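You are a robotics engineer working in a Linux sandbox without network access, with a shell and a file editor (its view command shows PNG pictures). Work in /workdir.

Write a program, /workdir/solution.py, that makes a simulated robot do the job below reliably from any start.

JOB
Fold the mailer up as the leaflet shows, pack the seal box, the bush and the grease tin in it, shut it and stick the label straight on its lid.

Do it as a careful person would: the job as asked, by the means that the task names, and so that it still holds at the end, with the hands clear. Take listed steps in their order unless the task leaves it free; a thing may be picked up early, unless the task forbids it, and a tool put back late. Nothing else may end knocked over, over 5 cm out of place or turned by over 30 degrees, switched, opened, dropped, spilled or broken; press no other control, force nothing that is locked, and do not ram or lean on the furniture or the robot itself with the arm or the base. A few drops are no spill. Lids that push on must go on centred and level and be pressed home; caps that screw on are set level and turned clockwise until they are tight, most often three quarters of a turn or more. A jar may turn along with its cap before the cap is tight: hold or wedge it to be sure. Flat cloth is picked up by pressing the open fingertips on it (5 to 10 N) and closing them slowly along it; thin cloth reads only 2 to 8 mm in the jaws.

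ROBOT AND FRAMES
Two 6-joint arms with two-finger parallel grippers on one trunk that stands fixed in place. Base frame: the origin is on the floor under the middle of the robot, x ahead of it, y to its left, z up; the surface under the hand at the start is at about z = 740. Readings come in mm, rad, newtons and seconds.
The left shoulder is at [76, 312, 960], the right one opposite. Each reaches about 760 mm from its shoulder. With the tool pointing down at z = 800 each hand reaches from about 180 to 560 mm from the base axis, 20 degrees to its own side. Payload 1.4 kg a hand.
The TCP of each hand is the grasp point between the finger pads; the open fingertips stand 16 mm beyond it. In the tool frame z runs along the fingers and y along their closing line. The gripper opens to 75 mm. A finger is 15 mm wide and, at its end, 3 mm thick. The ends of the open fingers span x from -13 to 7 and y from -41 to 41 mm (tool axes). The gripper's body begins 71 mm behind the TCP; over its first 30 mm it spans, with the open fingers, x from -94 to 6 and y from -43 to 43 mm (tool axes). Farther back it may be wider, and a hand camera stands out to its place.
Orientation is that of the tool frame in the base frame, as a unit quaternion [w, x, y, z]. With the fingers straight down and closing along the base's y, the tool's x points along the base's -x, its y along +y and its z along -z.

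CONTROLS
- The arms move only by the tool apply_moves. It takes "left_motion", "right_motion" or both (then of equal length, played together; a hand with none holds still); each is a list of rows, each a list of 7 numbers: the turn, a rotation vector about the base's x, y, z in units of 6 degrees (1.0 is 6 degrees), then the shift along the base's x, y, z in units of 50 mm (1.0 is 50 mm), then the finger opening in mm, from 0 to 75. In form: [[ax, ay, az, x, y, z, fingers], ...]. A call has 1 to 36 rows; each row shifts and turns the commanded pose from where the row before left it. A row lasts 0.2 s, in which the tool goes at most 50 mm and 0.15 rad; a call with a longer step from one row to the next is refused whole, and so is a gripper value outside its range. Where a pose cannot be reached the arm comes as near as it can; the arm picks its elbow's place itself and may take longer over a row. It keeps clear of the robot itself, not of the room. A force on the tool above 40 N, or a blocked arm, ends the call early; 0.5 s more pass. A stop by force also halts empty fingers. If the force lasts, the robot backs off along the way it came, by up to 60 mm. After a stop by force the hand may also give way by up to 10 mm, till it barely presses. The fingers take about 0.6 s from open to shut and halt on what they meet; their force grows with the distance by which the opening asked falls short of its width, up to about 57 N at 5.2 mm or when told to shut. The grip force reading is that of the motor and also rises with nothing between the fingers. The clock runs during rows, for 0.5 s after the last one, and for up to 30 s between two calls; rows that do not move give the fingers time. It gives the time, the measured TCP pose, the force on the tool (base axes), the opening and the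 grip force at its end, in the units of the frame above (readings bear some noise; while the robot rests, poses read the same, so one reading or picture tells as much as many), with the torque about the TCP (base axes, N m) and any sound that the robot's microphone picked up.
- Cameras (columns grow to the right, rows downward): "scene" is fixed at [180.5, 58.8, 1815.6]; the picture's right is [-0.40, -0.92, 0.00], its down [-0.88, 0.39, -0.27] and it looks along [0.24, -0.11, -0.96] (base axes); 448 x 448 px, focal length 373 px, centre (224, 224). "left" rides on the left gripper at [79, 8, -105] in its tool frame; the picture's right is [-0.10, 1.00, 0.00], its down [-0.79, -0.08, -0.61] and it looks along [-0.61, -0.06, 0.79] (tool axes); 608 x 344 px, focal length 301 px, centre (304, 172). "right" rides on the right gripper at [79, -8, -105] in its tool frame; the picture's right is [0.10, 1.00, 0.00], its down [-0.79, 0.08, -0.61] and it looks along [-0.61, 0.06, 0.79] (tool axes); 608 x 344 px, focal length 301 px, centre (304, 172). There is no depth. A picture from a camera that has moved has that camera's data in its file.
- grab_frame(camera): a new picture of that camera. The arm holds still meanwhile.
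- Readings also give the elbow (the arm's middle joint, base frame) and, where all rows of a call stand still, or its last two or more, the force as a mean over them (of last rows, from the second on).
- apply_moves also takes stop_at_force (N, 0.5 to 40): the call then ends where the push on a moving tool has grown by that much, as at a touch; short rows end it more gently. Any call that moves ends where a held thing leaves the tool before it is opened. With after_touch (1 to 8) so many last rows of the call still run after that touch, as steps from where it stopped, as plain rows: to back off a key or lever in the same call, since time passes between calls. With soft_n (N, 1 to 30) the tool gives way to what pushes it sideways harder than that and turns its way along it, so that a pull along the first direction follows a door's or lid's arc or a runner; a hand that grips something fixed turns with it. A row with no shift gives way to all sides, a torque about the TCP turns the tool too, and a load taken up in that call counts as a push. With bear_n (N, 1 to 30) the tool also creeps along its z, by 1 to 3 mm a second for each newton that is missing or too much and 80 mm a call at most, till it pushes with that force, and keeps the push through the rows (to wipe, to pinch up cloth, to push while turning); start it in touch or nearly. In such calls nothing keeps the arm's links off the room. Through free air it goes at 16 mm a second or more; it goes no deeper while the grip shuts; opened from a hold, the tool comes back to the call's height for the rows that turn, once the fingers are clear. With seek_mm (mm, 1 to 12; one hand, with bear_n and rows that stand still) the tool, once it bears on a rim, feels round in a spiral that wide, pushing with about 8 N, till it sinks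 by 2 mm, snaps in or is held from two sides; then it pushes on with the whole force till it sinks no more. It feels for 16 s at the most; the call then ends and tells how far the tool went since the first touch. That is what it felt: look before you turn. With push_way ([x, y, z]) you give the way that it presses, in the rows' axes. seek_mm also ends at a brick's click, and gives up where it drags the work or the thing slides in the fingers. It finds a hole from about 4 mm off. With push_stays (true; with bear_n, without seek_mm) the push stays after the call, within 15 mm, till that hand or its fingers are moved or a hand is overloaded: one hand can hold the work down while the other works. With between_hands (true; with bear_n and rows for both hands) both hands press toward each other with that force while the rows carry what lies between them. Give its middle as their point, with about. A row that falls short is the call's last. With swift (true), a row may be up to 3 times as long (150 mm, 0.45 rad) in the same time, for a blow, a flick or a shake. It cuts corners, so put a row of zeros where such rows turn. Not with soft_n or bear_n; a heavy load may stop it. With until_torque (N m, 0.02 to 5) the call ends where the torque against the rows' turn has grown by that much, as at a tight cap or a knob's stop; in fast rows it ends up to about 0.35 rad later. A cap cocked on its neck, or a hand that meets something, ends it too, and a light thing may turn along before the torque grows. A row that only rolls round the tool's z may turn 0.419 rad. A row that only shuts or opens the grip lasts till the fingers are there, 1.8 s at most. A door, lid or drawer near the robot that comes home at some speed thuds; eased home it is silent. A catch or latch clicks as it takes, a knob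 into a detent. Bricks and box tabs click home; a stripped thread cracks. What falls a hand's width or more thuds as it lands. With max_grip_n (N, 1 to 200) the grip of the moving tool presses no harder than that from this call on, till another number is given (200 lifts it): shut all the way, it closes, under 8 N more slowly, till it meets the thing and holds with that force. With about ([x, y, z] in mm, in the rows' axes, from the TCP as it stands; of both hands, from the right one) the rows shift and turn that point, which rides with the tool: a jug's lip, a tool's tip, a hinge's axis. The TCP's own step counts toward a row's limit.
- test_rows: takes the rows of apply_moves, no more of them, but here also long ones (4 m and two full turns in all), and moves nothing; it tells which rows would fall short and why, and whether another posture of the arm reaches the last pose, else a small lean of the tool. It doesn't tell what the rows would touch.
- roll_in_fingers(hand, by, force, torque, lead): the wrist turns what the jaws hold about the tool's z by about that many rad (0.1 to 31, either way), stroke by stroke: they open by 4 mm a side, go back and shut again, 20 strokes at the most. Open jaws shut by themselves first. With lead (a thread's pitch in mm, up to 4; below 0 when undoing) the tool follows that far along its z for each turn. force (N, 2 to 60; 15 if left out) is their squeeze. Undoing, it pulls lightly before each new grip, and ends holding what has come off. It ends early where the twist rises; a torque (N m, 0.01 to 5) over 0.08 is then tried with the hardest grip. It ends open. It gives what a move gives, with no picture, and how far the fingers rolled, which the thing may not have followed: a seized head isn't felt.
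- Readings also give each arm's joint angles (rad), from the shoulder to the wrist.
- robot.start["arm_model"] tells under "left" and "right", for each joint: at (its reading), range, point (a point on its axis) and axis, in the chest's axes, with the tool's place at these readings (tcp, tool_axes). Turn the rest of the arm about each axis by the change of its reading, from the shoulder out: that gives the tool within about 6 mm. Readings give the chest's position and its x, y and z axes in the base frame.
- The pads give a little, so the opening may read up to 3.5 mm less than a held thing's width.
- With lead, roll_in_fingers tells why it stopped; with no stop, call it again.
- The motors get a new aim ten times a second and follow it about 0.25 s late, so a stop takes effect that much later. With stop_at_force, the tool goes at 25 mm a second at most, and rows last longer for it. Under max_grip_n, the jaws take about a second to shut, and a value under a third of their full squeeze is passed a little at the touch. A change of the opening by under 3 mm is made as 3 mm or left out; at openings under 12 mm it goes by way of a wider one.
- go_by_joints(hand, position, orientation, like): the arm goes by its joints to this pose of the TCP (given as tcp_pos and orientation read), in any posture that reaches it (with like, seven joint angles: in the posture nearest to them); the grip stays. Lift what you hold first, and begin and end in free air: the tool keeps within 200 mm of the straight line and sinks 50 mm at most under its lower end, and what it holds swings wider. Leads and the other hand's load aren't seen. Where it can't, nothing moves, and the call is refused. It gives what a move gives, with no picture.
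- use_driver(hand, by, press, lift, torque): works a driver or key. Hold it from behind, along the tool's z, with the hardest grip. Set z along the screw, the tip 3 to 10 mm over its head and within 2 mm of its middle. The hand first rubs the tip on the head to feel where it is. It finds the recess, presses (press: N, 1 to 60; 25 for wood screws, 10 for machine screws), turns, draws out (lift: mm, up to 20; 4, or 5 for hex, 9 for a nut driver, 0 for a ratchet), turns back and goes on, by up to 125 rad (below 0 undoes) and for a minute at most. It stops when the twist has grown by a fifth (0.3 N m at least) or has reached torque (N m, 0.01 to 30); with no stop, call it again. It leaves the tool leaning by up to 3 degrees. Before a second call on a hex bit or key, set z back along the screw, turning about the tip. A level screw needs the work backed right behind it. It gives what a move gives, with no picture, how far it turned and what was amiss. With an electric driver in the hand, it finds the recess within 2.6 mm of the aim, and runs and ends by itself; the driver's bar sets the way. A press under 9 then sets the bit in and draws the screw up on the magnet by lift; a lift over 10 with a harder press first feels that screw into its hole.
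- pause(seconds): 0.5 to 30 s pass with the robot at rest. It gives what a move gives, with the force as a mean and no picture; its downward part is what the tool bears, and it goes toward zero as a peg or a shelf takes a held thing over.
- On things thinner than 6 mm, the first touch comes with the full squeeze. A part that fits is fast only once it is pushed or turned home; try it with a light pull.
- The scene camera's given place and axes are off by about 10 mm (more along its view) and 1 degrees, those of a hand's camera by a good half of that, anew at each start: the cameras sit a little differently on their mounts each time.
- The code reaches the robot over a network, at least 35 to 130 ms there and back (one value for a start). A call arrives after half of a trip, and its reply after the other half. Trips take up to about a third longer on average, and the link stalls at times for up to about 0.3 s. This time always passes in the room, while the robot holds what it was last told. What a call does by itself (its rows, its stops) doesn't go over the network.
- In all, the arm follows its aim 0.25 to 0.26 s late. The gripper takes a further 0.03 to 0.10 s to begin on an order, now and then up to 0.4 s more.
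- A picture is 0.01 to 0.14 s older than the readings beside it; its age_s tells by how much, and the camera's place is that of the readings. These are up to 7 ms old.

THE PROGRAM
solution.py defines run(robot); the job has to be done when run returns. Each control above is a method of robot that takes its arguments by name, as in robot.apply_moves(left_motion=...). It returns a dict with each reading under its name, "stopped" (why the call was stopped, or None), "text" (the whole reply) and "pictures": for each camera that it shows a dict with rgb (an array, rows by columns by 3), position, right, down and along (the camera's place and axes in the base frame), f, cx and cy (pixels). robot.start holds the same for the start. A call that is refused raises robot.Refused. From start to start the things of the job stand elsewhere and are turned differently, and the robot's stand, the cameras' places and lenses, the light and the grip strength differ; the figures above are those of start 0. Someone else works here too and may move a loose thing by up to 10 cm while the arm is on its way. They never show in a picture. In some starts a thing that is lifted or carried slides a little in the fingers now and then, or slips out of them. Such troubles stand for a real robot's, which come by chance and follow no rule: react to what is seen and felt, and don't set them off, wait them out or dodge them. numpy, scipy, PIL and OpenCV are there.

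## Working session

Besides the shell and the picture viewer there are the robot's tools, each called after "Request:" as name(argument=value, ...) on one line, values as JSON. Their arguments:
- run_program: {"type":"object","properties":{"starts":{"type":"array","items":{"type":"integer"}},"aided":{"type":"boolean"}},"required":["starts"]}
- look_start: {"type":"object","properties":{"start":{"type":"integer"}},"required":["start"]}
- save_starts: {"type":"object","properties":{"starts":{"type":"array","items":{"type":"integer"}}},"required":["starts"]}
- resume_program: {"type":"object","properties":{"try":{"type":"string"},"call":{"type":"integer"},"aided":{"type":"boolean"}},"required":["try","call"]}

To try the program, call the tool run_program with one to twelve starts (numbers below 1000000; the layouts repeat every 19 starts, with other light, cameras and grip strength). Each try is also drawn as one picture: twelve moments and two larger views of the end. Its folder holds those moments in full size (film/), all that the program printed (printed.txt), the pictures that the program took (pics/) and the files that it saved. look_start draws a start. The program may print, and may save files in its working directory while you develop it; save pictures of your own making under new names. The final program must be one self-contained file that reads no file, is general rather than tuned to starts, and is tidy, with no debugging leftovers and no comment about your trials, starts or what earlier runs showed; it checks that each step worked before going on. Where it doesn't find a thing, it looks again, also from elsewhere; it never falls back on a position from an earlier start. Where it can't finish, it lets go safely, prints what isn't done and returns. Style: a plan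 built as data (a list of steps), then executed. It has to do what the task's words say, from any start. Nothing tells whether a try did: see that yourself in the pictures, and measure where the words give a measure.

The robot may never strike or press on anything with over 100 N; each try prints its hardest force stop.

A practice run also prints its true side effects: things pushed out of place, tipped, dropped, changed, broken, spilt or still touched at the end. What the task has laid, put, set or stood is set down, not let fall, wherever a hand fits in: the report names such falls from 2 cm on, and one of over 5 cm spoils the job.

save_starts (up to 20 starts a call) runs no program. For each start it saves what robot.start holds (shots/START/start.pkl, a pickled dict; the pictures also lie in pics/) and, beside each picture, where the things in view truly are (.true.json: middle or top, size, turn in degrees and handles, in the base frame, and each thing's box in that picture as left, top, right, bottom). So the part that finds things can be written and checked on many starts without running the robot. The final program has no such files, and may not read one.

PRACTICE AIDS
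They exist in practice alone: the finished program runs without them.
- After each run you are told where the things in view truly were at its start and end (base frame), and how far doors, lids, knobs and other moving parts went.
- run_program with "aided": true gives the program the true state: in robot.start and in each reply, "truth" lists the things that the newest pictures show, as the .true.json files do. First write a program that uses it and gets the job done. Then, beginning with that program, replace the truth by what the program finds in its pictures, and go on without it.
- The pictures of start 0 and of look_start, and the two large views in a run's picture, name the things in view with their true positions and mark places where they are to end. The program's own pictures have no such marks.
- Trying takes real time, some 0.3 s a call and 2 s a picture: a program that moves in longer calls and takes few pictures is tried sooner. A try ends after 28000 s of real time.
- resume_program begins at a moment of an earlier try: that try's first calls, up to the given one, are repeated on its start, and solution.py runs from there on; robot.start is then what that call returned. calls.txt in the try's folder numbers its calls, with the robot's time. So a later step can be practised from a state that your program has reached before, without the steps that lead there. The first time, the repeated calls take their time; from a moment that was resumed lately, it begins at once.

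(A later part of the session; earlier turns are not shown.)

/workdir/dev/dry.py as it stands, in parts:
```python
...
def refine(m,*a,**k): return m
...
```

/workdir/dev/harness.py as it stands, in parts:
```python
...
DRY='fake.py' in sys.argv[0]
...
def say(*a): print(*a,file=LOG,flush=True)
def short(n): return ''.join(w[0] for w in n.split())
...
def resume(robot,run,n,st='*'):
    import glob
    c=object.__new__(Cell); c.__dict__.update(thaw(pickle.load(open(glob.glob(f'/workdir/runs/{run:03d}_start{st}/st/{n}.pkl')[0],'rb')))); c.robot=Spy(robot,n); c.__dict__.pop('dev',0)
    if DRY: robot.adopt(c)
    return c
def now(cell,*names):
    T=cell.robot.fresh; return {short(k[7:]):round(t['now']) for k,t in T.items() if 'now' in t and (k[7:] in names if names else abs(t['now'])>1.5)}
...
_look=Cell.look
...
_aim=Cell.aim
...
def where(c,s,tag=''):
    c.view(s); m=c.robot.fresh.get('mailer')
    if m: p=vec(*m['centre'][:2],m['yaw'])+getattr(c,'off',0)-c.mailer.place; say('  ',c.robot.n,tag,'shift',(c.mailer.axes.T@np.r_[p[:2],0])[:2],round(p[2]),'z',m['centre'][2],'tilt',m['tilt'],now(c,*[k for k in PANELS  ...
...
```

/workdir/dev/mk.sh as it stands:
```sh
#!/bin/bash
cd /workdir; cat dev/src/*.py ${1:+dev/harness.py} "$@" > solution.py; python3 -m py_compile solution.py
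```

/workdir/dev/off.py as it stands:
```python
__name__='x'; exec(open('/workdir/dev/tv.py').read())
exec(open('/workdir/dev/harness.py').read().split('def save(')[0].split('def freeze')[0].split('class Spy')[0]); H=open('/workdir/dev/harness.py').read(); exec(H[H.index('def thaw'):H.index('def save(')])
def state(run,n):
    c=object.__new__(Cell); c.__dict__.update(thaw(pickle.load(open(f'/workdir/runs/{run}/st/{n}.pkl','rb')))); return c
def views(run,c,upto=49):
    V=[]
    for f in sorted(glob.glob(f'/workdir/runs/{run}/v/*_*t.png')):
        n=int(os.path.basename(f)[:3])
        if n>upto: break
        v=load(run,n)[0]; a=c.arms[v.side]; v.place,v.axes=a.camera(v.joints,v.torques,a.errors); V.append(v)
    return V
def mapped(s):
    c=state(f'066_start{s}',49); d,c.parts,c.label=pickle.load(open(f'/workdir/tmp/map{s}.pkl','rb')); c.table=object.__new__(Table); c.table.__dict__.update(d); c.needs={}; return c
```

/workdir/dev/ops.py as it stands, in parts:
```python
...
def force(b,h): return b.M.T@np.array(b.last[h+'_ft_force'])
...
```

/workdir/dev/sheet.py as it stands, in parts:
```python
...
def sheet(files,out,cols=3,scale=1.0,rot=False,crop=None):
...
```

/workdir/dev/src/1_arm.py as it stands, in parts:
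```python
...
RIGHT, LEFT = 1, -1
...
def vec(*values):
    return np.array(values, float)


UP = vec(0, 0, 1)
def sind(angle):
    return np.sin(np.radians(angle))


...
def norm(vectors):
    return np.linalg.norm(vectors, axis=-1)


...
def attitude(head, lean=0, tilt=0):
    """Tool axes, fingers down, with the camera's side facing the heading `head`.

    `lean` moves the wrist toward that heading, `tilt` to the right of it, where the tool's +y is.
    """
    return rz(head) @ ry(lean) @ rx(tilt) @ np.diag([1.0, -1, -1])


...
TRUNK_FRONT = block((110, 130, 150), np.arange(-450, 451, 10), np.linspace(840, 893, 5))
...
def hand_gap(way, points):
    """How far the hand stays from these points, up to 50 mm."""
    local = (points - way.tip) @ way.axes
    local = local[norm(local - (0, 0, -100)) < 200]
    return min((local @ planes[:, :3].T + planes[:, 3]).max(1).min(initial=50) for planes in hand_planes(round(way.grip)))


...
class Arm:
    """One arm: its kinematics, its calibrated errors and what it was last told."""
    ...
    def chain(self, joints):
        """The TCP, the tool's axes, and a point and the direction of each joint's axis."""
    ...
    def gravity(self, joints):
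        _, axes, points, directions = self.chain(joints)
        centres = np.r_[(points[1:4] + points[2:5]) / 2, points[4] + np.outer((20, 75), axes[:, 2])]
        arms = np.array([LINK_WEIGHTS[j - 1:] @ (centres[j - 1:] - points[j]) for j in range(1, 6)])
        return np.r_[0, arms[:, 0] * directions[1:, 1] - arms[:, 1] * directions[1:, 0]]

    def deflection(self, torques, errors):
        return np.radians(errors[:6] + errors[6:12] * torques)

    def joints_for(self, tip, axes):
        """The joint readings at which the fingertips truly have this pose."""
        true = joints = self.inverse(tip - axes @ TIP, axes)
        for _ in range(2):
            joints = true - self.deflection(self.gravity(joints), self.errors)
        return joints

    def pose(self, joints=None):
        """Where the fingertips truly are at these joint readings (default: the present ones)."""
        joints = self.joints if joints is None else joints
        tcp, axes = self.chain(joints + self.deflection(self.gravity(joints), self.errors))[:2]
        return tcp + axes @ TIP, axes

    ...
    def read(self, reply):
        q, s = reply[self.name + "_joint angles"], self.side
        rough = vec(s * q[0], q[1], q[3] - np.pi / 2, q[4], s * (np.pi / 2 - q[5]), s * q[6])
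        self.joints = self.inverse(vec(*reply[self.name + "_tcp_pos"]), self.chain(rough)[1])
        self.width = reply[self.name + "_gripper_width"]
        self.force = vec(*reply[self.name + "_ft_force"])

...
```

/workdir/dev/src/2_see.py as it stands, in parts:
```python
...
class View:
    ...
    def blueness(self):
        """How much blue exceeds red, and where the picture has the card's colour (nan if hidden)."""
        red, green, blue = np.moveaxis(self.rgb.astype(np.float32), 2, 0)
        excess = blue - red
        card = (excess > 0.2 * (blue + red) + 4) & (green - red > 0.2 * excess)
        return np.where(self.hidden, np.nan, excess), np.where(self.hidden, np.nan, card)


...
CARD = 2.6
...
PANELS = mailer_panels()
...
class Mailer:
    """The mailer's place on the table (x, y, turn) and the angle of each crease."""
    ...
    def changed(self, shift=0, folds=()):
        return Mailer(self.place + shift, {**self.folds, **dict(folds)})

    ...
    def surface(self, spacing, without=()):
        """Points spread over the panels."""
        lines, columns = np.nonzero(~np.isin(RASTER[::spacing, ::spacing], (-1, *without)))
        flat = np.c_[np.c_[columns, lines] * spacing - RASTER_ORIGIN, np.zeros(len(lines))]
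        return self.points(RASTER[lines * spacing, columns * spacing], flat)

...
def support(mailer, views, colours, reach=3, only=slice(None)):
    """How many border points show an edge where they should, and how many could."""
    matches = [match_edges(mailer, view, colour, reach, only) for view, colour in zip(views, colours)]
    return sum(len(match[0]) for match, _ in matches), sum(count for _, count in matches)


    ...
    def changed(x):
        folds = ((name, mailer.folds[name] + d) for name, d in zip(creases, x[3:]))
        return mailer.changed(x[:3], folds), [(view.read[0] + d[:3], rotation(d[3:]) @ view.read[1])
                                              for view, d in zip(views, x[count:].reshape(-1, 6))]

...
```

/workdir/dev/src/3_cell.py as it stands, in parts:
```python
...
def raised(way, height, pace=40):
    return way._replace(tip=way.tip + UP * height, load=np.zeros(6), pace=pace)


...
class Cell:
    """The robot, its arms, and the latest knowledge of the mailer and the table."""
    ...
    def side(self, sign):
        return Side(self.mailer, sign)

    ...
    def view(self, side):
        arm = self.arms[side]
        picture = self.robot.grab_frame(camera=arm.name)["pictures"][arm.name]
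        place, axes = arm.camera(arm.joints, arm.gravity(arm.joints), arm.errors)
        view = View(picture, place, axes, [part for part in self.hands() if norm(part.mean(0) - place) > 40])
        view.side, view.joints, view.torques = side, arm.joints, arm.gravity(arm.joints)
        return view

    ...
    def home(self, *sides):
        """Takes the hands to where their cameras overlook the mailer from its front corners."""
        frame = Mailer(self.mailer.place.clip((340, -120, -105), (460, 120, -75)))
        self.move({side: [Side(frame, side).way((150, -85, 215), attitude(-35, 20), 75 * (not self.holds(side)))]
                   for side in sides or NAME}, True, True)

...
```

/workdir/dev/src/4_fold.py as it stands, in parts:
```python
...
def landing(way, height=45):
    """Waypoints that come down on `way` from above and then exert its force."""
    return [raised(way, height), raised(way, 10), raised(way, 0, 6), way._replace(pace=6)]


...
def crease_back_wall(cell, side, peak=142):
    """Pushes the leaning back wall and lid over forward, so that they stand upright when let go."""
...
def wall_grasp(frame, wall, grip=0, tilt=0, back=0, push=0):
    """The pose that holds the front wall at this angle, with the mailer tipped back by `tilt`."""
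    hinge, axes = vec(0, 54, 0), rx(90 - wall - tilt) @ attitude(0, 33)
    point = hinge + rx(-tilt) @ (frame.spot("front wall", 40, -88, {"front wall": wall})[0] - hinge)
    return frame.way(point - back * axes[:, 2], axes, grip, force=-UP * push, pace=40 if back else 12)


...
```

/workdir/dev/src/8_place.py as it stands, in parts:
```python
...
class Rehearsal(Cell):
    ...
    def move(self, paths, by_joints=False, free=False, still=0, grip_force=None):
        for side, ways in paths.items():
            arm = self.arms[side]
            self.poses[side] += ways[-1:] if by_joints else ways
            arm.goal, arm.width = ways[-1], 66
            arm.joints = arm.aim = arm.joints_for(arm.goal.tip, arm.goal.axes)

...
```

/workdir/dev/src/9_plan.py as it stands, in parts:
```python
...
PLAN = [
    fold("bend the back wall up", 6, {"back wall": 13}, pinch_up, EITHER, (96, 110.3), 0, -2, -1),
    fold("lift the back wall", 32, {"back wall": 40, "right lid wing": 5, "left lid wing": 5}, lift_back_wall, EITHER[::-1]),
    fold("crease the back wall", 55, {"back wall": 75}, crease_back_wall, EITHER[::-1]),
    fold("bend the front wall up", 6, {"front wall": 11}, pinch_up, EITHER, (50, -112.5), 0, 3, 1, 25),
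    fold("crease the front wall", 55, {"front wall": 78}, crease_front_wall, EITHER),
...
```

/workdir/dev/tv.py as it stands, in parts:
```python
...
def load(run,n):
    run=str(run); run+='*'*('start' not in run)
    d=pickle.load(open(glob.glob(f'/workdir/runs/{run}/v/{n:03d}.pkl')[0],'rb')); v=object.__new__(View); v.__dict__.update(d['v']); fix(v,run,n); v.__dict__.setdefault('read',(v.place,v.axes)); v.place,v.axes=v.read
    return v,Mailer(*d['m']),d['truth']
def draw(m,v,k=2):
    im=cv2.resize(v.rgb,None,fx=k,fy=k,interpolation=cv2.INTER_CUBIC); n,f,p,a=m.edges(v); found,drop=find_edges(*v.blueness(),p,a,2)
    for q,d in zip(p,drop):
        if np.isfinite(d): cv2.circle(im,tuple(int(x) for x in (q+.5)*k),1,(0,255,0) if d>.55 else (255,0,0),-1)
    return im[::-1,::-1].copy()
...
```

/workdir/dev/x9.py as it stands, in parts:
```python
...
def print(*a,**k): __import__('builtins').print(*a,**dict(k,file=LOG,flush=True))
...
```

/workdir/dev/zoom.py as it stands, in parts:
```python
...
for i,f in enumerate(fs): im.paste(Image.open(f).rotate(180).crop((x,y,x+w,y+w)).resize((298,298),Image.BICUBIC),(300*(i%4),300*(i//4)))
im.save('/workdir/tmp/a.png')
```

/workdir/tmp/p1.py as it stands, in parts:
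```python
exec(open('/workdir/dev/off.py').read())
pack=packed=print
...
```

Request:
resume_program(try="runs/067_start2", call=49, aided=true)

```text
start 2: the program ran to its end; ended at 114 s after 14 calls; force stops 0; side effects: none; picture: runs/068_start2/film.png
truly, at the start (base frame, mm): mailer middle [431.0, 134.0, 741.0], turned -86.0 degrees; seal box middle [308.0, 402.0, 748.0], turned -155.0 degrees; mailer inside top [435.0, 135.0, 743.0], turned -86.0 degrees; bush middle [572.0, 328.0, 749.0], turned 164.0 degrees; grease tin middle [525.0, 404.0, 749.0], turned -95.0 degrees; label middle [466.0, -234.0, 815.0], turned -88.0 degrees; mailer left front ear middle [341.0, 239.0, 741.0], turned to -0.0 degrees (shut 90.0, open 0.0); mailer right front ear middle [357.0, 18.0, 741.0], turned to -0.0 degrees (shut 90.0, open 0.0); mailer left inner wall middle [417.0, 320.0, 741.0], turned to 0.0 degrees (shut 90.0, open 0.0); mailer left wall top middle [420.0, 287.0, 741.0], turned to 0.0 degrees (shut 90.0, open 0.0); mailer left outer wall middle [422.0, 255.0, 741.0], turned to -0.0 degrees (shut 90.0, open 0.0); mailer front wall middle [348.0, 128.0, 741.0], turned to 0.0 degrees (shut 90.0, open 0.0); mailer right outer wall middle [440.0, 14.0, 741.0], turned to -0.0 degrees (shut 90.0, open 0.0); mailer right wall top middle [442.0, -19.0, 741.0], turned to 0.0 degrees (shut 90.0, open 0.0); mailer right inner wall middle [445.0, -51.0, 741.0], turned to 0.0 degrees (shut 90.0, open 0.0); mailer left back ear middle [505.0, 251.0, 741.0], turned to 0.0 degrees (shut 90.0, open 0.0)
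truly, at the end (base frame, mm): mailer middle [434.0, 135.0, 742.0], turned -87.0 degrees; seal box middle [308.0, 402.0, 748.0], turned -155.0 degrees; mailer inside top [438.0, 135.0, 743.0], turned -87.0 degrees; bush middle [572.0, 328.0, 749.0], turned 164.0 degrees; grease tin middle [525.0, 404.0, 749.0], turned -95.0 degrees; label middle [466.0, -234.0, 815.0], turned -88.0 degrees; mailer left back ear middle [510.0, 251.0, 742.0], turned to 1.3 degrees (shut 90.0, open 0.0); mailer left outer wall middle [427.0, 255.0, 742.0], turned to 0.0 degrees (shut 90.0, open 0.0); mailer left lid wing middle [594.0, 246.0, 742.0], turned to 0.0 degrees (shut 90.0, open 0.0); mailer left wall top middle [425.0, 288.0, 742.0], turned to 0.0 degrees (shut 90.0, open 0.0); mailer back wall middle [518.0, 140.0, 742.0], turned to 0.4 degrees (shut 90.0, open 0.0); mailer left inner wall middle [423.0, 320.0, 742.0], turned to 0.0 degrees (shut 90.0, open 0.0); mailer lid middle [600.0, 145.0, 742.0], turned to -0.2 degrees (shut 90.0, open 0.0); mailer left front ear middle [346.0, 241.0, 742.0], turned to 0.0 degrees (shut 90.0, open 0.0); mailer front wall middle [351.0, 130.0, 742.0], turned to 0.0 degrees (shut 90.0, open 0.0); mailer tuck flap middle [678.0, 150.0, 742.0], turned to -0.9 degrees (shut 90.0, open 0.0)
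truly, parts that move: mailer left front ear turns from 90 (shut) to 0 (open) degrees: -0 at the start, -0 to -0 on the way, 0 at the end; mailer right front ear turns from 90 (shut) to 0 (open) degrees: -0 at the start, -0 to -0 on the way, -0 at the end; mailer left inner wall turns from 90 (shut) to 0 (open) degrees: 0 at the start, 0 to 0 on the way, 0 at the end; mailer left wall top turns from 90 (shut) to 0 (open) degrees: 0 at the start, 0 to 0 on the way, 0 at the end; mailer left outer wall turns from 90 (shut) to 0 (open) degrees: -0 at the start, -0 to -0 on the way, 0 at the end; mailer front wall turns from 90 (shut) to 0 (open) degrees: 0 at the start, 0 to 0 on the way, 0 at the end; mailer right outer wall turns from 90 (shut) to 0 (open) degrees: -0 at the start, -0 to -0 on the way, -0 at the end; mailer right wall top turns from 90 (shut) to 0 (open) degrees: 0 at the start, 0 to 0 on the way, 0 at the end
```

```bash
cd /workdir; cat > dev/crop.py <<'E'
"""crop.py cols scale x0 y0 x1 y1 files.. (pictures turned upright first)"""
import sys,cv2,numpy as np,os
c=int(sys.argv[1]); k=float(sys.argv[2]); x0,y0,x1,y1=map(int,sys.argv[3:7]); T=[]
for f in sys.argv[7:]:
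    im=cv2.imread(f); im=im if 'scene' in f or 'film' in f else im[::-1,::-1]; im=cv2.resize(im[y0:y1,x0:x1],None,fx=k,fy=k,interpolation=cv2.INTER_CUBIC if k>1 else cv2.INTER_AREA); cv2.putText(im,os.path.basename(f)[:6],(2,12),0,.45,(0,255,255)); T.append(im)
h=max(t.shape[0] for t in T); w=max(t.shape[1] for t in T); S=np.zeros((h*-(-len(T)//c),w*min(c,len(T)),3),'u1')
for i,t in enumerate(T): S[h*(i//c):,w*(i%c):][:t.shape[0],:t.shape[1]]=t
cv2.imwrite('/workdir/tmp/a.png',S)
E
R=$(ls -d runs/* | tail -1); cat $R/log.txt | tr -s ' '; python3 dev/crop.py 3 1.3 150 60 460 190 $R/v/*.png
```

```text
52 tips [-94.7 116.9 17.8] [-94.4 42.4 21. ] F [ 0. 0. -0.] w 74.6 g 0.0 {}
 aim l [-0.8 -0.2 -1.1] -0.3
55 tips [-96.3 110.3 -6.5] [-96.1 36.3 -2.5] F [ 0. -4. 32.] w 74.1 g 0.0 {}
57 tips [-96.5 108.9 -6.5] [-96.6 40.1 -2.7] F [-0. -1. 30.] w 68.9 g 10.2 {}
59 tips [-95.6 110.4 0.6] [-95.7 41.5 0.9] F [ 1. 3. 30.] w 68.9 g 10.0 {'bw': 3, 'l': -4}
61 tips [-96.1 94. 4.7] [-96.4 40.8 -1.8] F [ 2. -2. 29.] w 53.6 g 0.0 {}
63 tips [-97.8 117.6 87.4] [-98.7 43.2 78.6] F [-1. -3. -0.] w 74.9 g 0.0 {}
```

View /workdir/tmp/a.png

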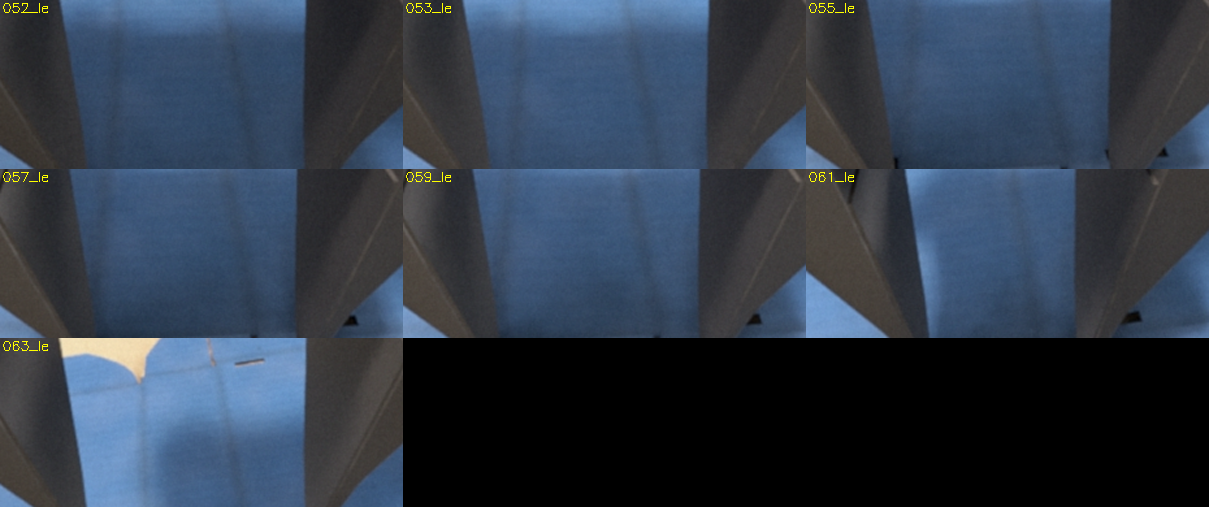

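```bash
cd /workdir; R=runs/068_start2; python3 dev/crop.py 2 2 160 170 440 290 $R/v/0{53,55,57,59,61,63}*.png
```

```text
(no output)
```

View /workdir/tmp/a.png

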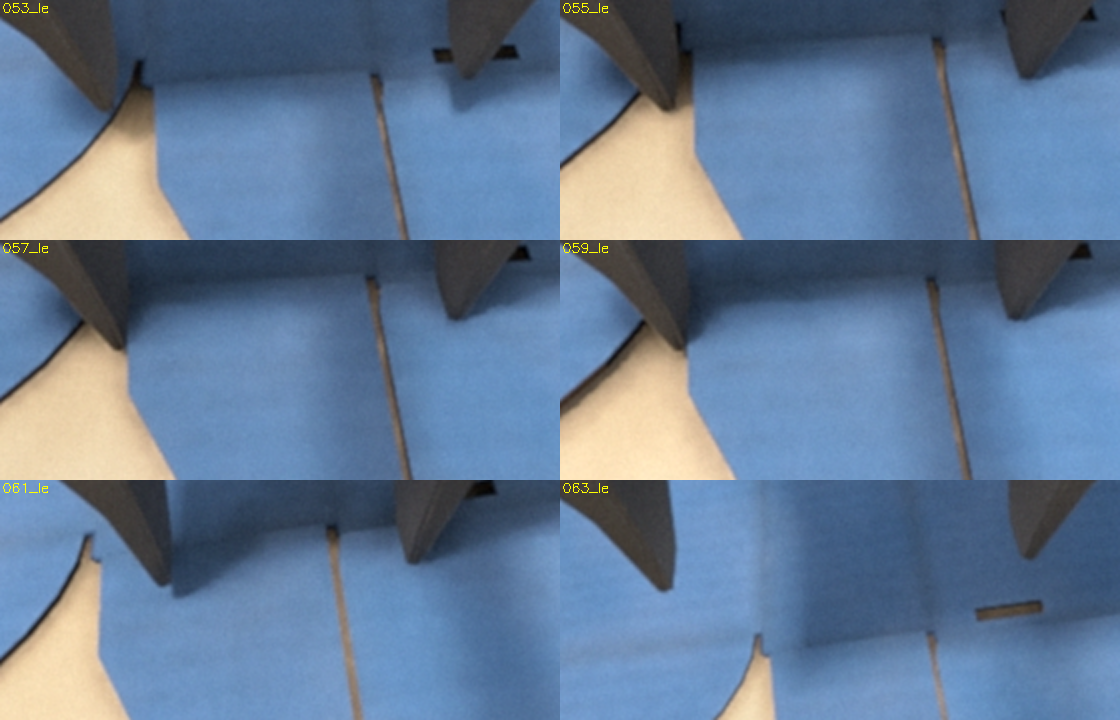

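```bash
cd /workdir; cat > dev/x10.py <<'E'
def pinch(cell, side, edge, head, lean, finger, tilt=35, force=10, steps=(0,5,10,18,26,35), slow=0.8):
    arm, frame, axes = cell.arms[side], cell.side(side), attitude(head, lean, 2.5 * finger)
    out = axes[:, 1] * finger
    middle = vec(*edge, 2 + 7 * abs(sind(lean))) + out * (3.5 - 37.5)
    cell.move({side: [raised(frame.way(middle, axes, 75), 60), raised(frame.way(middle, axes, 75), 14, 20)]}, still=1)
    frame = _aim(cell,side)
    press = frame.way(middle, axes, 75, force=-22 * UP)
    press = press._replace(load=np.r_[press.load[:3], np.cross(frame.turn @ -out * 0.018, press.load[:3])])
    cell.move({side: landing(press)[1:]}, still=1, grip_force=force)
    cell.move({side: [press._replace(grip=0)]}); L=[arm.width,round(arm.force[2])]
    pin = middle + UP - out * 35
    for angle in steps:
        way = frame.way(pin, attitude(head, lean, -angle * finger), arm.width, -finger, -22 * UP, 15 if angle else slow)
        cell.move({side: [way._replace(grip=0)]})
        cell.view(side); L.append((angle,arm.width,now(cell)))
        if arm.width < 64 - angle / 4:
            break
    clear = frame.way(pin + 14 * UP, attitude(head, lean, -0.8 * angle * finger), 75, -finger, pace=15)
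    cell.move({side: [way._replace(grip=75)] * 3 + [way._replace(grip=75, load=np.zeros(6)), clear, raised(clear, 60)]},
              grip_force=200)
    cell.view(side); say(edge,head,lean,force,str(L).replace("'",''),'rest',now(cell))
    return angle > 10
@guard
def run(robot):
    c=resume(robot,67,49,2); c.home()
    for u,head,lean,f in((96,-6,3,10),(103,-6,3,10),(96,0,-2,17),(100,-6,3,17),(100,-6,3,24)):
        if pinch(c,LEFT,(u, 110.3-(u-96)*.065), head, lean, -1,force=f): break
        _look(c)
E
dev/mk.sh dev/x10.py
```

```text
(no output)
```

Request:
resume_program(try="runs/067_start2", call=49, aided=true)

```text
start 2: the program ran to its end; ended at 120 s after 19 calls; force stops 0; side effects: none; picture: runs/069_start2/film.png
truly, at the start (base frame, mm): mailer middle [431.0, 134.0, 741.0], turned -86.0 degrees; seal box middle [308.0, 402.0, 748.0], turned -155.0 degrees; mailer inside top [435.0, 135.0, 743.0], turned -86.0 degrees; bush middle [572.0, 328.0, 749.0], turned 164.0 degrees; grease tin middle [525.0, 404.0, 749.0], turned -95.0 degrees; label middle [466.0, -234.0, 815.0], turned -88.0 degrees; mailer left front ear middle [341.0, 239.0, 741.0], turned to -0.0 degrees (shut 90.0, open 0.0); mailer right front ear middle [357.0, 18.0, 741.0], turned to -0.0 degrees (shut 90.0, open 0.0); mailer left inner wall middle [417.0, 320.0, 741.0], turned to 0.0 degrees (shut 90.0, open 0.0); mailer left wall top middle [420.0, 287.0, 741.0], turned to 0.0 degrees (shut 90.0, open 0.0); mailer left outer wall middle [422.0, 255.0, 741.0], turned to -0.0 degrees (shut 90.0, open 0.0); mailer front wall middle [348.0, 128.0, 741.0], turned to 0.0 degrees (shut 90.0, open 0.0); mailer right outer wall middle [440.0,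 14.0, 741.0], turned to -0.0 degrees (shut 90.0, open 0.0); mailer right wall top middle [442.0, -19.0, 741.0], turned to 0.0 degrees (shut 90.0, open 0.0); mailer right inner wall middle [445.0, -51.0, 741.0], turned to 0.0 degrees (shut 90.0, open 0.0); mailer left back ear middle [505.0, 251.0, 741.0], turned to 0.0 degrees (shut 90.0, open 0.0)
truly, at the end (base frame, mm): mailer middle [432.0, 135.0, 742.0], turned -86.0 degrees; seal box middle [308.0, 402.0, 748.0], turned -155.0 degrees; mailer inside top [436.0, 135.0, 743.0], turned -86.0 degrees; bush middle [572.0, 328.0, 749.0], turned 164.0 degrees; grease tin middle [525.0, 404.0, 749.0], turned -95.0 degrees; label middle [466.0, -234.0, 815.0], turned -88.0 degrees; mailer left back ear middle [504.0, 252.0, 749.0], turned to 6.3 degrees (shut 90.0, open 0.0); mailer left outer wall middle [423.0, 255.0, 742.0], turned to 0.0 degrees (shut 90.0, open 0.0); mailer left lid wing middle [588.0, 249.0, 760.0], turned to 0.0 degrees (shut 90.0, open 0.0); mailer back wall middle [515.0, 142.0, 747.0], turned to 9.7 degrees (shut 90.0, open 0.0); mailer left wall top middle [420.0, 288.0, 742.0], turned to 0.0 degrees (shut 90.0, open 0.0); mailer left inner wall middle [418.0, 320.0, 742.0], turned to 0.0 degrees (shut 90.0, open 0.0); mailer lid middle [596.0, 148.0, 759.0], turned to -0.9 degrees (shut 90.0, open 0.0); mailer left front ear middle [342.0, 240.0, 742.0], turned to 0.2 degrees (shut 90.0, open 0.0); mailer front wall middle [349.0, 129.0, 742.0], turned to 0.0 degrees (shut 90.0, open 0.0); mailer tuck flap middle [673.0, 154.0, 771.0], turned to -0.0 degrees (shut 90.0, open 0.0)
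truly, parts that move: mailer left front ear turns from 90 (shut) to 0 (open) degrees: -0 at the start, -0 to 0.2 on the way, 0.2 at the end; mailer right front ear turns from 90 (shut) to 0 (open) degrees: -0 at the start, -0 to -0 on the way, -0 at the end; mailer left inner wall turns from 90 (shut) to 0 (open) degrees: 0 at the start, 0 to 0 on the way, 0 at the end; mailer left wall top turns from 90 (shut) to 0 (open) degrees: 0 at the start, 0 to 0 on the way, 0 at the end; mailer left outer wall turns from 90 (shut) to 0 (open) degrees: -0 at the start, -0 to 0.1 on the way, 0 at the end; mailer front wall turns from 90 (shut) to 0 (open) degrees: 0 at the start, 0 to 0 on the way, 0 at the end; mailer right outer wall turns from 90 (shut) to 0 (open) degrees: -0 at the start, -0 to -0 on the way, -0 at the end; mailer right wall top turns from 90 (shut) to 0 (open) degrees: 0 at the start, 0 to 0 on the way, 0 at the end
```

```bash
cd /workdir; R=$(ls -d runs/* | tail -1); cat $R/log.txt | tr -s ' '
```

```text
(96, 110.3) -6 3 10 [69.7, 30, (0, 69.4, {lbe: 4}), (5, 69.2, {lbe: 10, bw: 6, l: -2}), (10, 68.6, {lbe: 12, bw: 12, l: -2}), (18, 67.9, {lbe: 17, bw: 20, l: -2}), (26, 66.8, {lbe: 21, bw: 29, l: -2}), (35, 60.3, {lbe: 23, bw: 39, l: -2})] rest {'lbe': 6, 'bw': 10}
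```

```bash
cd /workdir; cat > tmp/t.py <<'E'
exec(open('/workdir/dev/off.py').read())
def seg(a,b,P):
    k=((P-a)@(b-a)/((b-a)@(b-a))); d=norm(P-a-k.clip(0,1)[:,None]*(b-a)); i=d.argmin(); return round(d[i]),round(k[i]*norm(b-a))
def rep(c,s,w,P,tag):
    a=c.arms[s]; q=a.joints_for(w.tip,w.axes); _,R,J,D=a.chain(q+a.deflection(a.gravity(q),a.errors))
    print(tag,'q',np.degrees(q).round(),'hand',round(hand_gap(w,P)),'motor+',seg(J[4],J[4]+88*D[4],P),'motor-',seg(J[4],J[4]-30*D[4],P),'link',seg(J[3],J[4],P),'fore',seg(J[2],J[3],P),'P4',J[4].round(),'D4',D[4])
for run,n in(('067_start16',462),('067_start16',474),('067_start5',428),('067_start5',516),('067_start9',749)):
    c=state(run,n); f=c.side(RIGHT)
    for t in(0,):rep(c,RIGHT,wall_grasp(f,f.folds['front wall'],tilt=t),c.mailer.surface(4),f'{run[4:]} {n} {c.mailer.place.round()} fw{f.folds["front wall"]:.0f}')
for run,n,s in(('067_start13',137,LEFT),('067_start7',109,RIGHT)):
    c=state(run,n); f=c.side(s)
    for z in(75,45,10,0): rep(c,s,raised(f.way((0,-14,CARD+3),attitude(0,24),66),z),TRUNK_FRONT,f'{run[4:]} z{z}')
E
python3 tmp/t.py; ls runs/067_start16/film
```

```text
start16 462 [428.  57. -85.] fw107 q [ 33.  52. -14.  51.  39. -55.] hand 0 motor+ (4, 59) motor- (59, -59) link (59, 77) fore (92, 338) P4 [445. -44. 943.] D4 [0.8 0.6 0.1]
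start16 474 [441.  84. -77.] fw105 q [ 34.  61. -31.  62.  38. -62.] hand 0 motor+ (10, 57) motor- (57, -57) link (57, 76) fore (90, 326) P4 [464. -16. 945.] D4 [0.8 0.6 0. ]
start5 428 [439.  67. -84.] fw81 q [ 40.  35.  18.   9.  25. -54.] hand 0 motor+ (110, 150) motor- (149, 41) link (154, 222) fore (213, 442) P4 [364. -43. 950.] D4 [0.7 0.6 0.4]
start5 516 [429.  57. -77.] fw106 q [ 33.  56. -22.  57.  39. -66.] hand -10 motor+ (23, 27) motor- (35, -27) link (35, 76) fore (78, 298) P4 [456. -42. 944.] D4 [ 0.8  0.5 -0. ]
start9 749 [425. -13. -92.] fw87 q [ 33.  28.  30.   9.  25. -47.] hand 0 motor+ (67, 123) motor- (131, -110) link (131, 128) fore (173, 410) P4 [ 357. -113.  952.] D4 [0.8 0.5 0.4]
start13 z75 q [-44.  -1.  51.  18. -16.  33.] hand 26 motor+ (144, -103) motor- (123, 115) link (144, 156) fore (195, 318) P4 [ 240.  136. 1005.] D4 [ 0.7 -0.6  0.3]
start13 z45 q [-44.   4.  54.  10. -16.  33.] hand 25 motor+ (122, -93) motor- (100, 105) link (122, 128) fore (168, 323) P4 [240. 136. 975.] D4 [ 0.7 -0.6  0.3]
start13 z10 q [-44.  12.  57.  -1. -16.  33.] hand 26 motor+ (102, -81) motor- (79, 94) link (102, 95) fore (137, 320) P4 [240. 136. 940.] D4 [ 0.7 -0.6  0.3]
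start13 z0 q [-44.  15.  57.  -4. -16.  33.] hand 27 motor+ (98, -78) motor- (74, 90) link (98, 86) fore (129, 317) P4 [240. 136. 930.] D4 [ 0.7 -0.6  0.3]
start7 z75 q [ 53.  20.  25.  39.  23. -73.] hand 25 motor+ (160, -83) motor- (145, 99) link (160, 177) fore (215, 288) P4 [ 264.  -29. 1005.] D4 [0.6 0.8 0.1]
start7 z45 q [ 53.  24.  27.  33.  23. -73.] hand 13 motor+ (141, -79) motor- (124, 95) link (141, 147) fore (190, 292) P4 [264. -29. 975.] D4 [0.6 0.8 0.1]
start7 z10 q [ 53.  29.  30.  25.  23. -73.] hand 10 motor+ (124, -75) motor- (106, 91) link (124, 112) fore (162, 288) P4 [264. -29. 940.] D4 [0.6 0.8 0.1]
start7 z0 q [ 53.  30.  30.  23.  23. -73.] hand 8 motor+ (120, -73) motor- (102, 89) link (120, 102) fore (155, 285) P4 [264. -29. 930.] D4 [0.6 0.8 0.1]
00_0s.png
01_59s.png
02_134s.png
03_248s.png
04_361s.png
05_492s.png
06_573s.png
07_635s.png
08_697s.png
09_867s.png
10_950s.png
11_1028s.png
```

```bash
cd /workdir; cat >> dev/harness.py <<'E'

_send=Cell.send
def noted_send(c,motions,options):
    try: return _send(c,motions,options)
    finally:
        if not DRY:
            f=sys._getframe(1); who=[]
            while f and len(who)<2:
                if f.f_code.co_name not in('move','traced','traced2','traced3','stepwise'): who.append(f'{f.f_code.co_name}:{f.f_lineno-f.f_code.co_firstlineno}')
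                f=f.f_back
            M=c.mailer.axes.T; r=c.robot.last; I=lambda v:' '.join(f'{x:.0f}' for x in v)
            with open('trace.txt','a') as o:
                for s,a in c.arms.items():
                    t=a.pose()[0]; load=getattr(a,'lastload',np.zeros(6))
                    if a.name+'_motion' in motions or load.any():
                        o.write(f"{c.robot.n} {'<'.join(who)} {a.name[0].upper() if a.name+'_motion' in motions else a.name[0]} at {I(M@(t-c.mailer.origin))} err {I(M@(t-a.pose(a.aim)[0]))} cmd {I(M@load[:3])} F {I(-M@a.force)} w {a.width:.0f} g {r[a.name+'_grasp_force']:.0f}\n".replace('-0 ','0 '))
Cell.send=noted_send
_row=Arm.row
def noted_row(a,j,g,load): a.lastload=load; return _row(a,j,g,load)
Arm.row=noted_row
E
cat > dev/x10.py <<'E'
def traced3(c,paths,*a,**k):
    s,w=list(paths.items())[0]
    if len(w)==9 and s==LEFT:
        for i in range(0,9,2): _plain(c,{s:w[i:i+2]}); c.view(LEFT); where(c,RIGHT)
    else: _plain(c,paths,*a,**k)
Cell.move=traced3
@guard
def run(robot):
    c=resume(robot,67,95,7); c.home()
    crease_back_wall(c,LEFT); where(c,RIGHT)
E
dev/mk.sh dev/x10.py
```

```text
(no output)
```

Request:
resume_program(try="runs/067_start7", call=95, aided=true)

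```text
start 7: the program ran to its end; ended at 234 s after 25 calls; force stops 0; side effects: none; picture: runs/070_start7/film.png
truly, at the start (base frame, mm): mailer middle [326.0, 69.0, 741.0], turned -79.0 degrees; seal box middle [505.0, 410.0, 748.0], turned -81.0 degrees; mailer inside top [329.0, 70.0, 743.0], turned -79.0 degrees; bush middle [534.0, 494.0, 749.0], turned 18.0 degrees; grease tin middle [247.0, 401.0, 749.0], turned -107.0 degrees; label middle [462.0, -152.0, 815.0], turned -78.0 degrees; mailer front wall middle [244.0, 52.0, 741.0], turned to 0.0 degrees (shut 90.0, open 0.0); mailer right front ear middle [267.0, -56.0, 741.0], turned to -0.0 degrees (shut 90.0, open 0.0); mailer right outer wall middle [350.0, -49.0, 741.0], turned to -0.0 degrees (shut 90.0, open 0.0); mailer left inner wall middle [289.0, 251.0, 741.0], turned to 0.0 degrees (shut 90.0, open 0.0); mailer left front ear middle [223.0, 161.0, 741.0], turned to -0.0 degrees (shut 90.0, open 0.0); mailer right wall top middle [356.0, -81.0, 741.0], turned to 0.0 degrees (shut 90.0, open 0.0); mailer back wall middle [408.0, 86.0, 741.0], turned to -0.0 degrees (shut 90.0, open 0.0); mailer left outer wall middle [302.0, 187.0, 741.0], turned to -0.0 degrees (shut 90.0, open 0.0); mailer left wall top middle [295.0, 219.0, 741.0], turned to 0.0 degrees (shut 90.0, open 0.0); mailer right back ear middle [428.0, -24.0, 741.0], turned to 0.0 degrees (shut 90.0, open 0.0)
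truly, at the end (base frame, mm): mailer middle [248.0, 7.0, 742.0], turned -54.0 degrees; seal box middle [414.0, 495.0, 748.0], turned -156.0 degrees; mailer inside top [252.0, 9.0, 743.0], turned -54.0 degrees; bush middle [534.0, 494.0, 749.0], turned 18.0 degrees; grease tin middle [247.0, 401.0, 749.0], turned -107.0 degrees; label middle [462.0, -152.0, 815.0], turned -78.0 degrees; mailer right back ear middle [375.0, -39.0, 759.0], turned to -0.0 degrees (shut 90.0, open 0.0); mailer right wall top middle [339.0, -117.0, 742.0], turned to 0.0 degrees (shut 90.0, open 0.0); mailer right outer wall middle [319.0, -91.0, 742.0], turned to 0.0 degrees (shut 90.0, open 0.0); mailer right inner wall middle [358.0, -143.0, 742.0], turned to -0.0 degrees (shut 90.0, open 0.0); mailer right lid wing middle [422.0, 8.0, 813.0], turned to -0.0 degrees (shut 90.0, open 0.0); label feeder middle [500.0, -144.0, 777.0], turned -78.0 degrees; mailer right front ear middle [248.0, -132.0, 742.0], turned to 0.0 degrees (shut 90.0, open 0.0); mailer back wall middle [311.0, 52.0, 760.0], turned to 39.0 degrees (shut 90.0, open 0.0); mailer tuck flap middle [410.0, 124.0, 862.0], turned to -0.1 degrees (shut 90.0, open 0.0); mailer lid middle [362.0, 89.0, 812.0], turned to 0.9 degrees (shut 90.0, open 0.0)
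truly, parts that move: mailer front wall turns from 90 (shut) to 0 (open) degrees: 0 at the start, 0 to 0.1 on the way, 0.1 at the end; mailer right front ear turns from 90 (shut) to 0 (open) degrees: -0 at the start, -0 to -0 on the way, 0 at the end; mailer right outer wall turns from 90 (shut) to 0 (open) degrees: -0 at the start, -0 to -0 on the way, 0 at the end; mailer left inner wall turns from 90 (shut) to 0 (open) degrees: 0 at the start, 0 to 0 on the way, -0 at the end; mailer left front ear turns from 90 (shut) to 0 (open) degrees: -0 at the start, -0 to 0.1 on the way, 0.1 at the end; mailer right wall top turns from 90 (shut) to 0 (open) degrees: 0 at the start, 0 to 0 on the way, 0 at the end; mailer back wall turns from 90 (shut) to 0 (open) degrees: -0 at the start, -0 to 89.1 on the way, 39 at the end; mailer left outer wall turns from 90 (shut) to 0 (open) degrees: -0 at the start, -0 to 0.1 on the way, 0 at the end
```

```bash
cd /workdir; R=$(ls -d runs/* | tail -1); cat $R/log.txt | tr -s ' ' | cut -c1-110; head -22 $R/trace.txt | sed 's/<[a-z_]*:[0-9]*//'; python3 dev/crop.py 4 0.5 0 0 608 344 $(ls $R/v/*.png | head -8)
```

```text
 101 shift [ 4.4 -6.8] 3 z 741.0 tilt 0 {'riw': 0, 'rwt': 0, 'row': 0, 'bw': 39}
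 104 shift [ 21.3 -38.1] 9 z 741.0 tilt 0 {'rwt': 0, 'riw': 0, 'row': 0, 'bw': 41}
 107 shift [ 41.7 -72.2] 16 z 742.0 tilt 0 {'rwt': 0, 'row': 0, 'riw': 0}
 110 shift [ 53.9 -89.5] 22 z 741.0 tilt 0 {'rwt': 0, 'row': 0, 'riw': 0}
 113 shift [ 58.1 -94.3] 24 z 742.0 tilt 0 {'rwt': 0, 'row': 0, 'riw': 0}
 120 shift [ 67.8 -103.1] 27 z 742.0 tilt 0 {'rwt': 0, 'row': 0, 'riw': 0, 'bw': 39}
96 home:3 R at 150 -85 215 err 0 0 0 cmd 0 0 0 F 1 0 0 w 74 g 0
96 home:3 L at -151 -85 214 err -1 0 -1 cmd 0 0 0 F 0 -1 -1 w 75 g 0
97 hold:3 R at 173 4 7 err -5 4 1 cmd 0 0 -15 F 3 8 -22 w 74 g 0
98 crease_back_wall:16 r at 173 3 7 err -5 3 1 cmd 0 0 -15 F 5 6 -20 w 74 g 0
98 crease_back_wall:16 L at -64 202 23 err 0 0 1 cmd 0 0 0 F 0 3 -1 w 0 g 44
99 crease_back_wall:17 r at 173 3 7 err -5 3 1 cmd 0 0 -15 F 1 6 -22 w 74 g 0
99 crease_back_wall:17 L at -65 175 46 err -1 -1 -2 cmd 0 0 0 F 0 0 1 w 0 g 43
102 crease_back_wall:17 r at 173 3 7 err -5 3 1 cmd 0 0 -15 F 2 6 -22 w 74 g 0
102 crease_back_wall:17 L at -64 128 69 err 1 -3 -2 cmd 0 -1 0 F 1 -2 0 w 0 g 44
105 crease_back_wall:17 r at 173 3 7 err -5 3 1 cmd 0 0 -15 F 2 5 -22 w 74 g 0
105 crease_back_wall:17 L at -65 73 79 err 0 -6 -2 cmd 0 -1 0 F 0 -3 1 w 0 g 44
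108 crease_back_wall:17 r at 173 3 7 err -5 3 1 cmd 0 0 -15 F 2 6 -22 w 74 g 0
108 crease_back_wall:17 L at -66 39 77 err -1 -8 -4 cmd 0 -1 0 F 1 -3 0 w 0 g 44
111 crease_back_wall:17 r at 173 3 7 err -5 3 1 cmd 0 0 -15 F 3 6 -22 w 74 g 0
111 crease_back_wall:17 L at -66 26 73 err -1 -9 -5 cmd 0 -2 -1 F 1 0 0 w 0 g 44
114 sweep:5 r at 173 3 7 err -5 3 1 cmd 0 0 -15 F 2 6 -23 w 74 g 0
114 sweep:5 L at -67 5 63 err -2 -12 -7 cmd 0 -2 -1 F 0 -2 1 w 0 g 43
115 sweep:5 r at 173 3 7 err -5 3 1 cmd 0 0 -15 F 2 6 -20 w 74 g 0
115 sweep:5 L at -66 -1 51 err -1 0 -2 cmd 0 0 0 F 0 -1 0 w 0 g 43
116 dwell:1 r at 173 3 7 err -5 3 1 cmd 0 0 -15 F 2 6 -22 w 74 g 0
116 dwell:1 L at -66 -1 52 err -1 0 -1 cmd 0 0 0 F 0 0 0 w 0 g 44
117 dwell:1 r at 173 3 7 err -5 3 1 cmd 0 0 -15 F 2 7 -22 w 74 g 0
```

View /workdir/tmp/a.png

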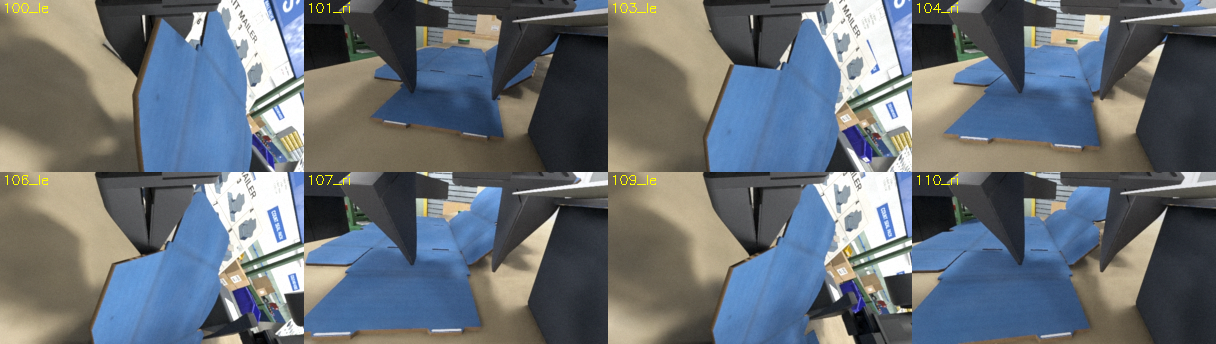

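```bash
cd /workdir; cat > dev/ds.py <<'E'
"""dataset of looks from runs made with x9"""
exec(open('/workdir/dev/off.py').read())
STEPS={s.title:s for s in PLAN}
def looks(run):
    L=open(f'/workdir/runs/{run}/log.txt').read().split('\n'); out=[]; c=state(run,min(int(os.path.basename(f)[:-4]) for f in glob.glob(f'/workdir/runs/{run}/st/*')))
    off=vec(*map(float,re.search(r'\[(.*)\]',[l for l in L if l.startswith('off')][-1])[1].split())); p0=c.mailer.place-off; sl=None
    for i,l in enumerate(L):
        m=re.match(r' +\d+ slide \[(.*)\] \[(.*)\]',l)
        if m: sl=[vec(*map(float,m[k].split())) for k in(1,2)]
        m=re.match(r' +(\d+) at ',l)
        if not m: continue
        n=int(m[1]); nxt=[x for x in L[i+1:] if x.startswith('==') or re.match(r' +\d+ (at|go|slide|aside) ',x)][:1]
        title=re.sub(r' (ok|FAILED).*','',nxt[0].split(' ',4)[4]) if nxt and nxt[0].startswith('==') else None
        T={}
        for k in(n-2,n-1,n): T.update(pickle.load(open(f'/workdir/runs/{run}/v/{k:03d}.pkl','rb'))['truth'])
        p=vec(*T['mailer']['centre'][:2],T['mailer']['yaw']); p=p+off+np.r_[np.cross(UP*np.radians(off[2]),np.r_[p[:2]-p0[:2],0])[:2],0]
        out.append(dict(run=run,n=n,title=title,place=p,folds={k[7:]:t['now'] for k,t in T.items() if 'now' in t},slide=None if title else sl)); sl=None
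    return c.mailer,out
def pair(d): return [load(d['run'],d['n']-k)[0] for k in(2,1)]
def ang(f,keys=None): return ' '.join(f'{short(k)}={a:.0f}' for k,a in f.items() if (k in keys if keys is not None else abs(a)>2.5))
E
cat > tmp/t.py <<'E'
exec(open('/workdir/dev/ds.py').read())
T=[]
for run,n,f in(('067_start5',184,dict(fw=80,bw=80,rlw=10)),('067_start9',772,dict(fw=89,bw=89,rfe=90,rbe=90,lfe=94,lbe=96,row=90,rwt=82,riw=97,low=49,lwt=8,liw=1)),('067_start9',818,dict(fw=89,bw=89,rfe=90,rbe=90,lfe=90,lbe=90,row=90,rwt=83,riw=96,low=90,lwt=84,liw=95))):
    d=[d for d in looks(run)[1] if d['n']==n][0]; V=pair(d); m=Mailer(d['place']).changed(folds={k:f.get(short(k),0) for k in PANELS}); C=[v.blueness() for v in V]
    m=refine(m,V,C,['front wall'] if n==184 else [],(6,4,3)); print(ang(d['folds']),m.place-d['place'],support(m,V,C,2),m.folds['front wall']); T+=[draw(m,v,2)[130:688,230:1000] for v in V]
sheet(T,2,scale=.7)
E
python3 tmp/t.py
```

```text
rlw=10 [ 8.9 -2.1 -0.8] (334, 405) 80.0
rwt=81 lwt=5 lfe=95 row=90 riw=98 low=49 [-1.   0.8  0.6] (845, 968) 89
rwt=83 lwt=85 row=90 riw=96 low=90 liw=95 fw=89 [-1.3  1.1 -0.1] (908, 1049) 89
```

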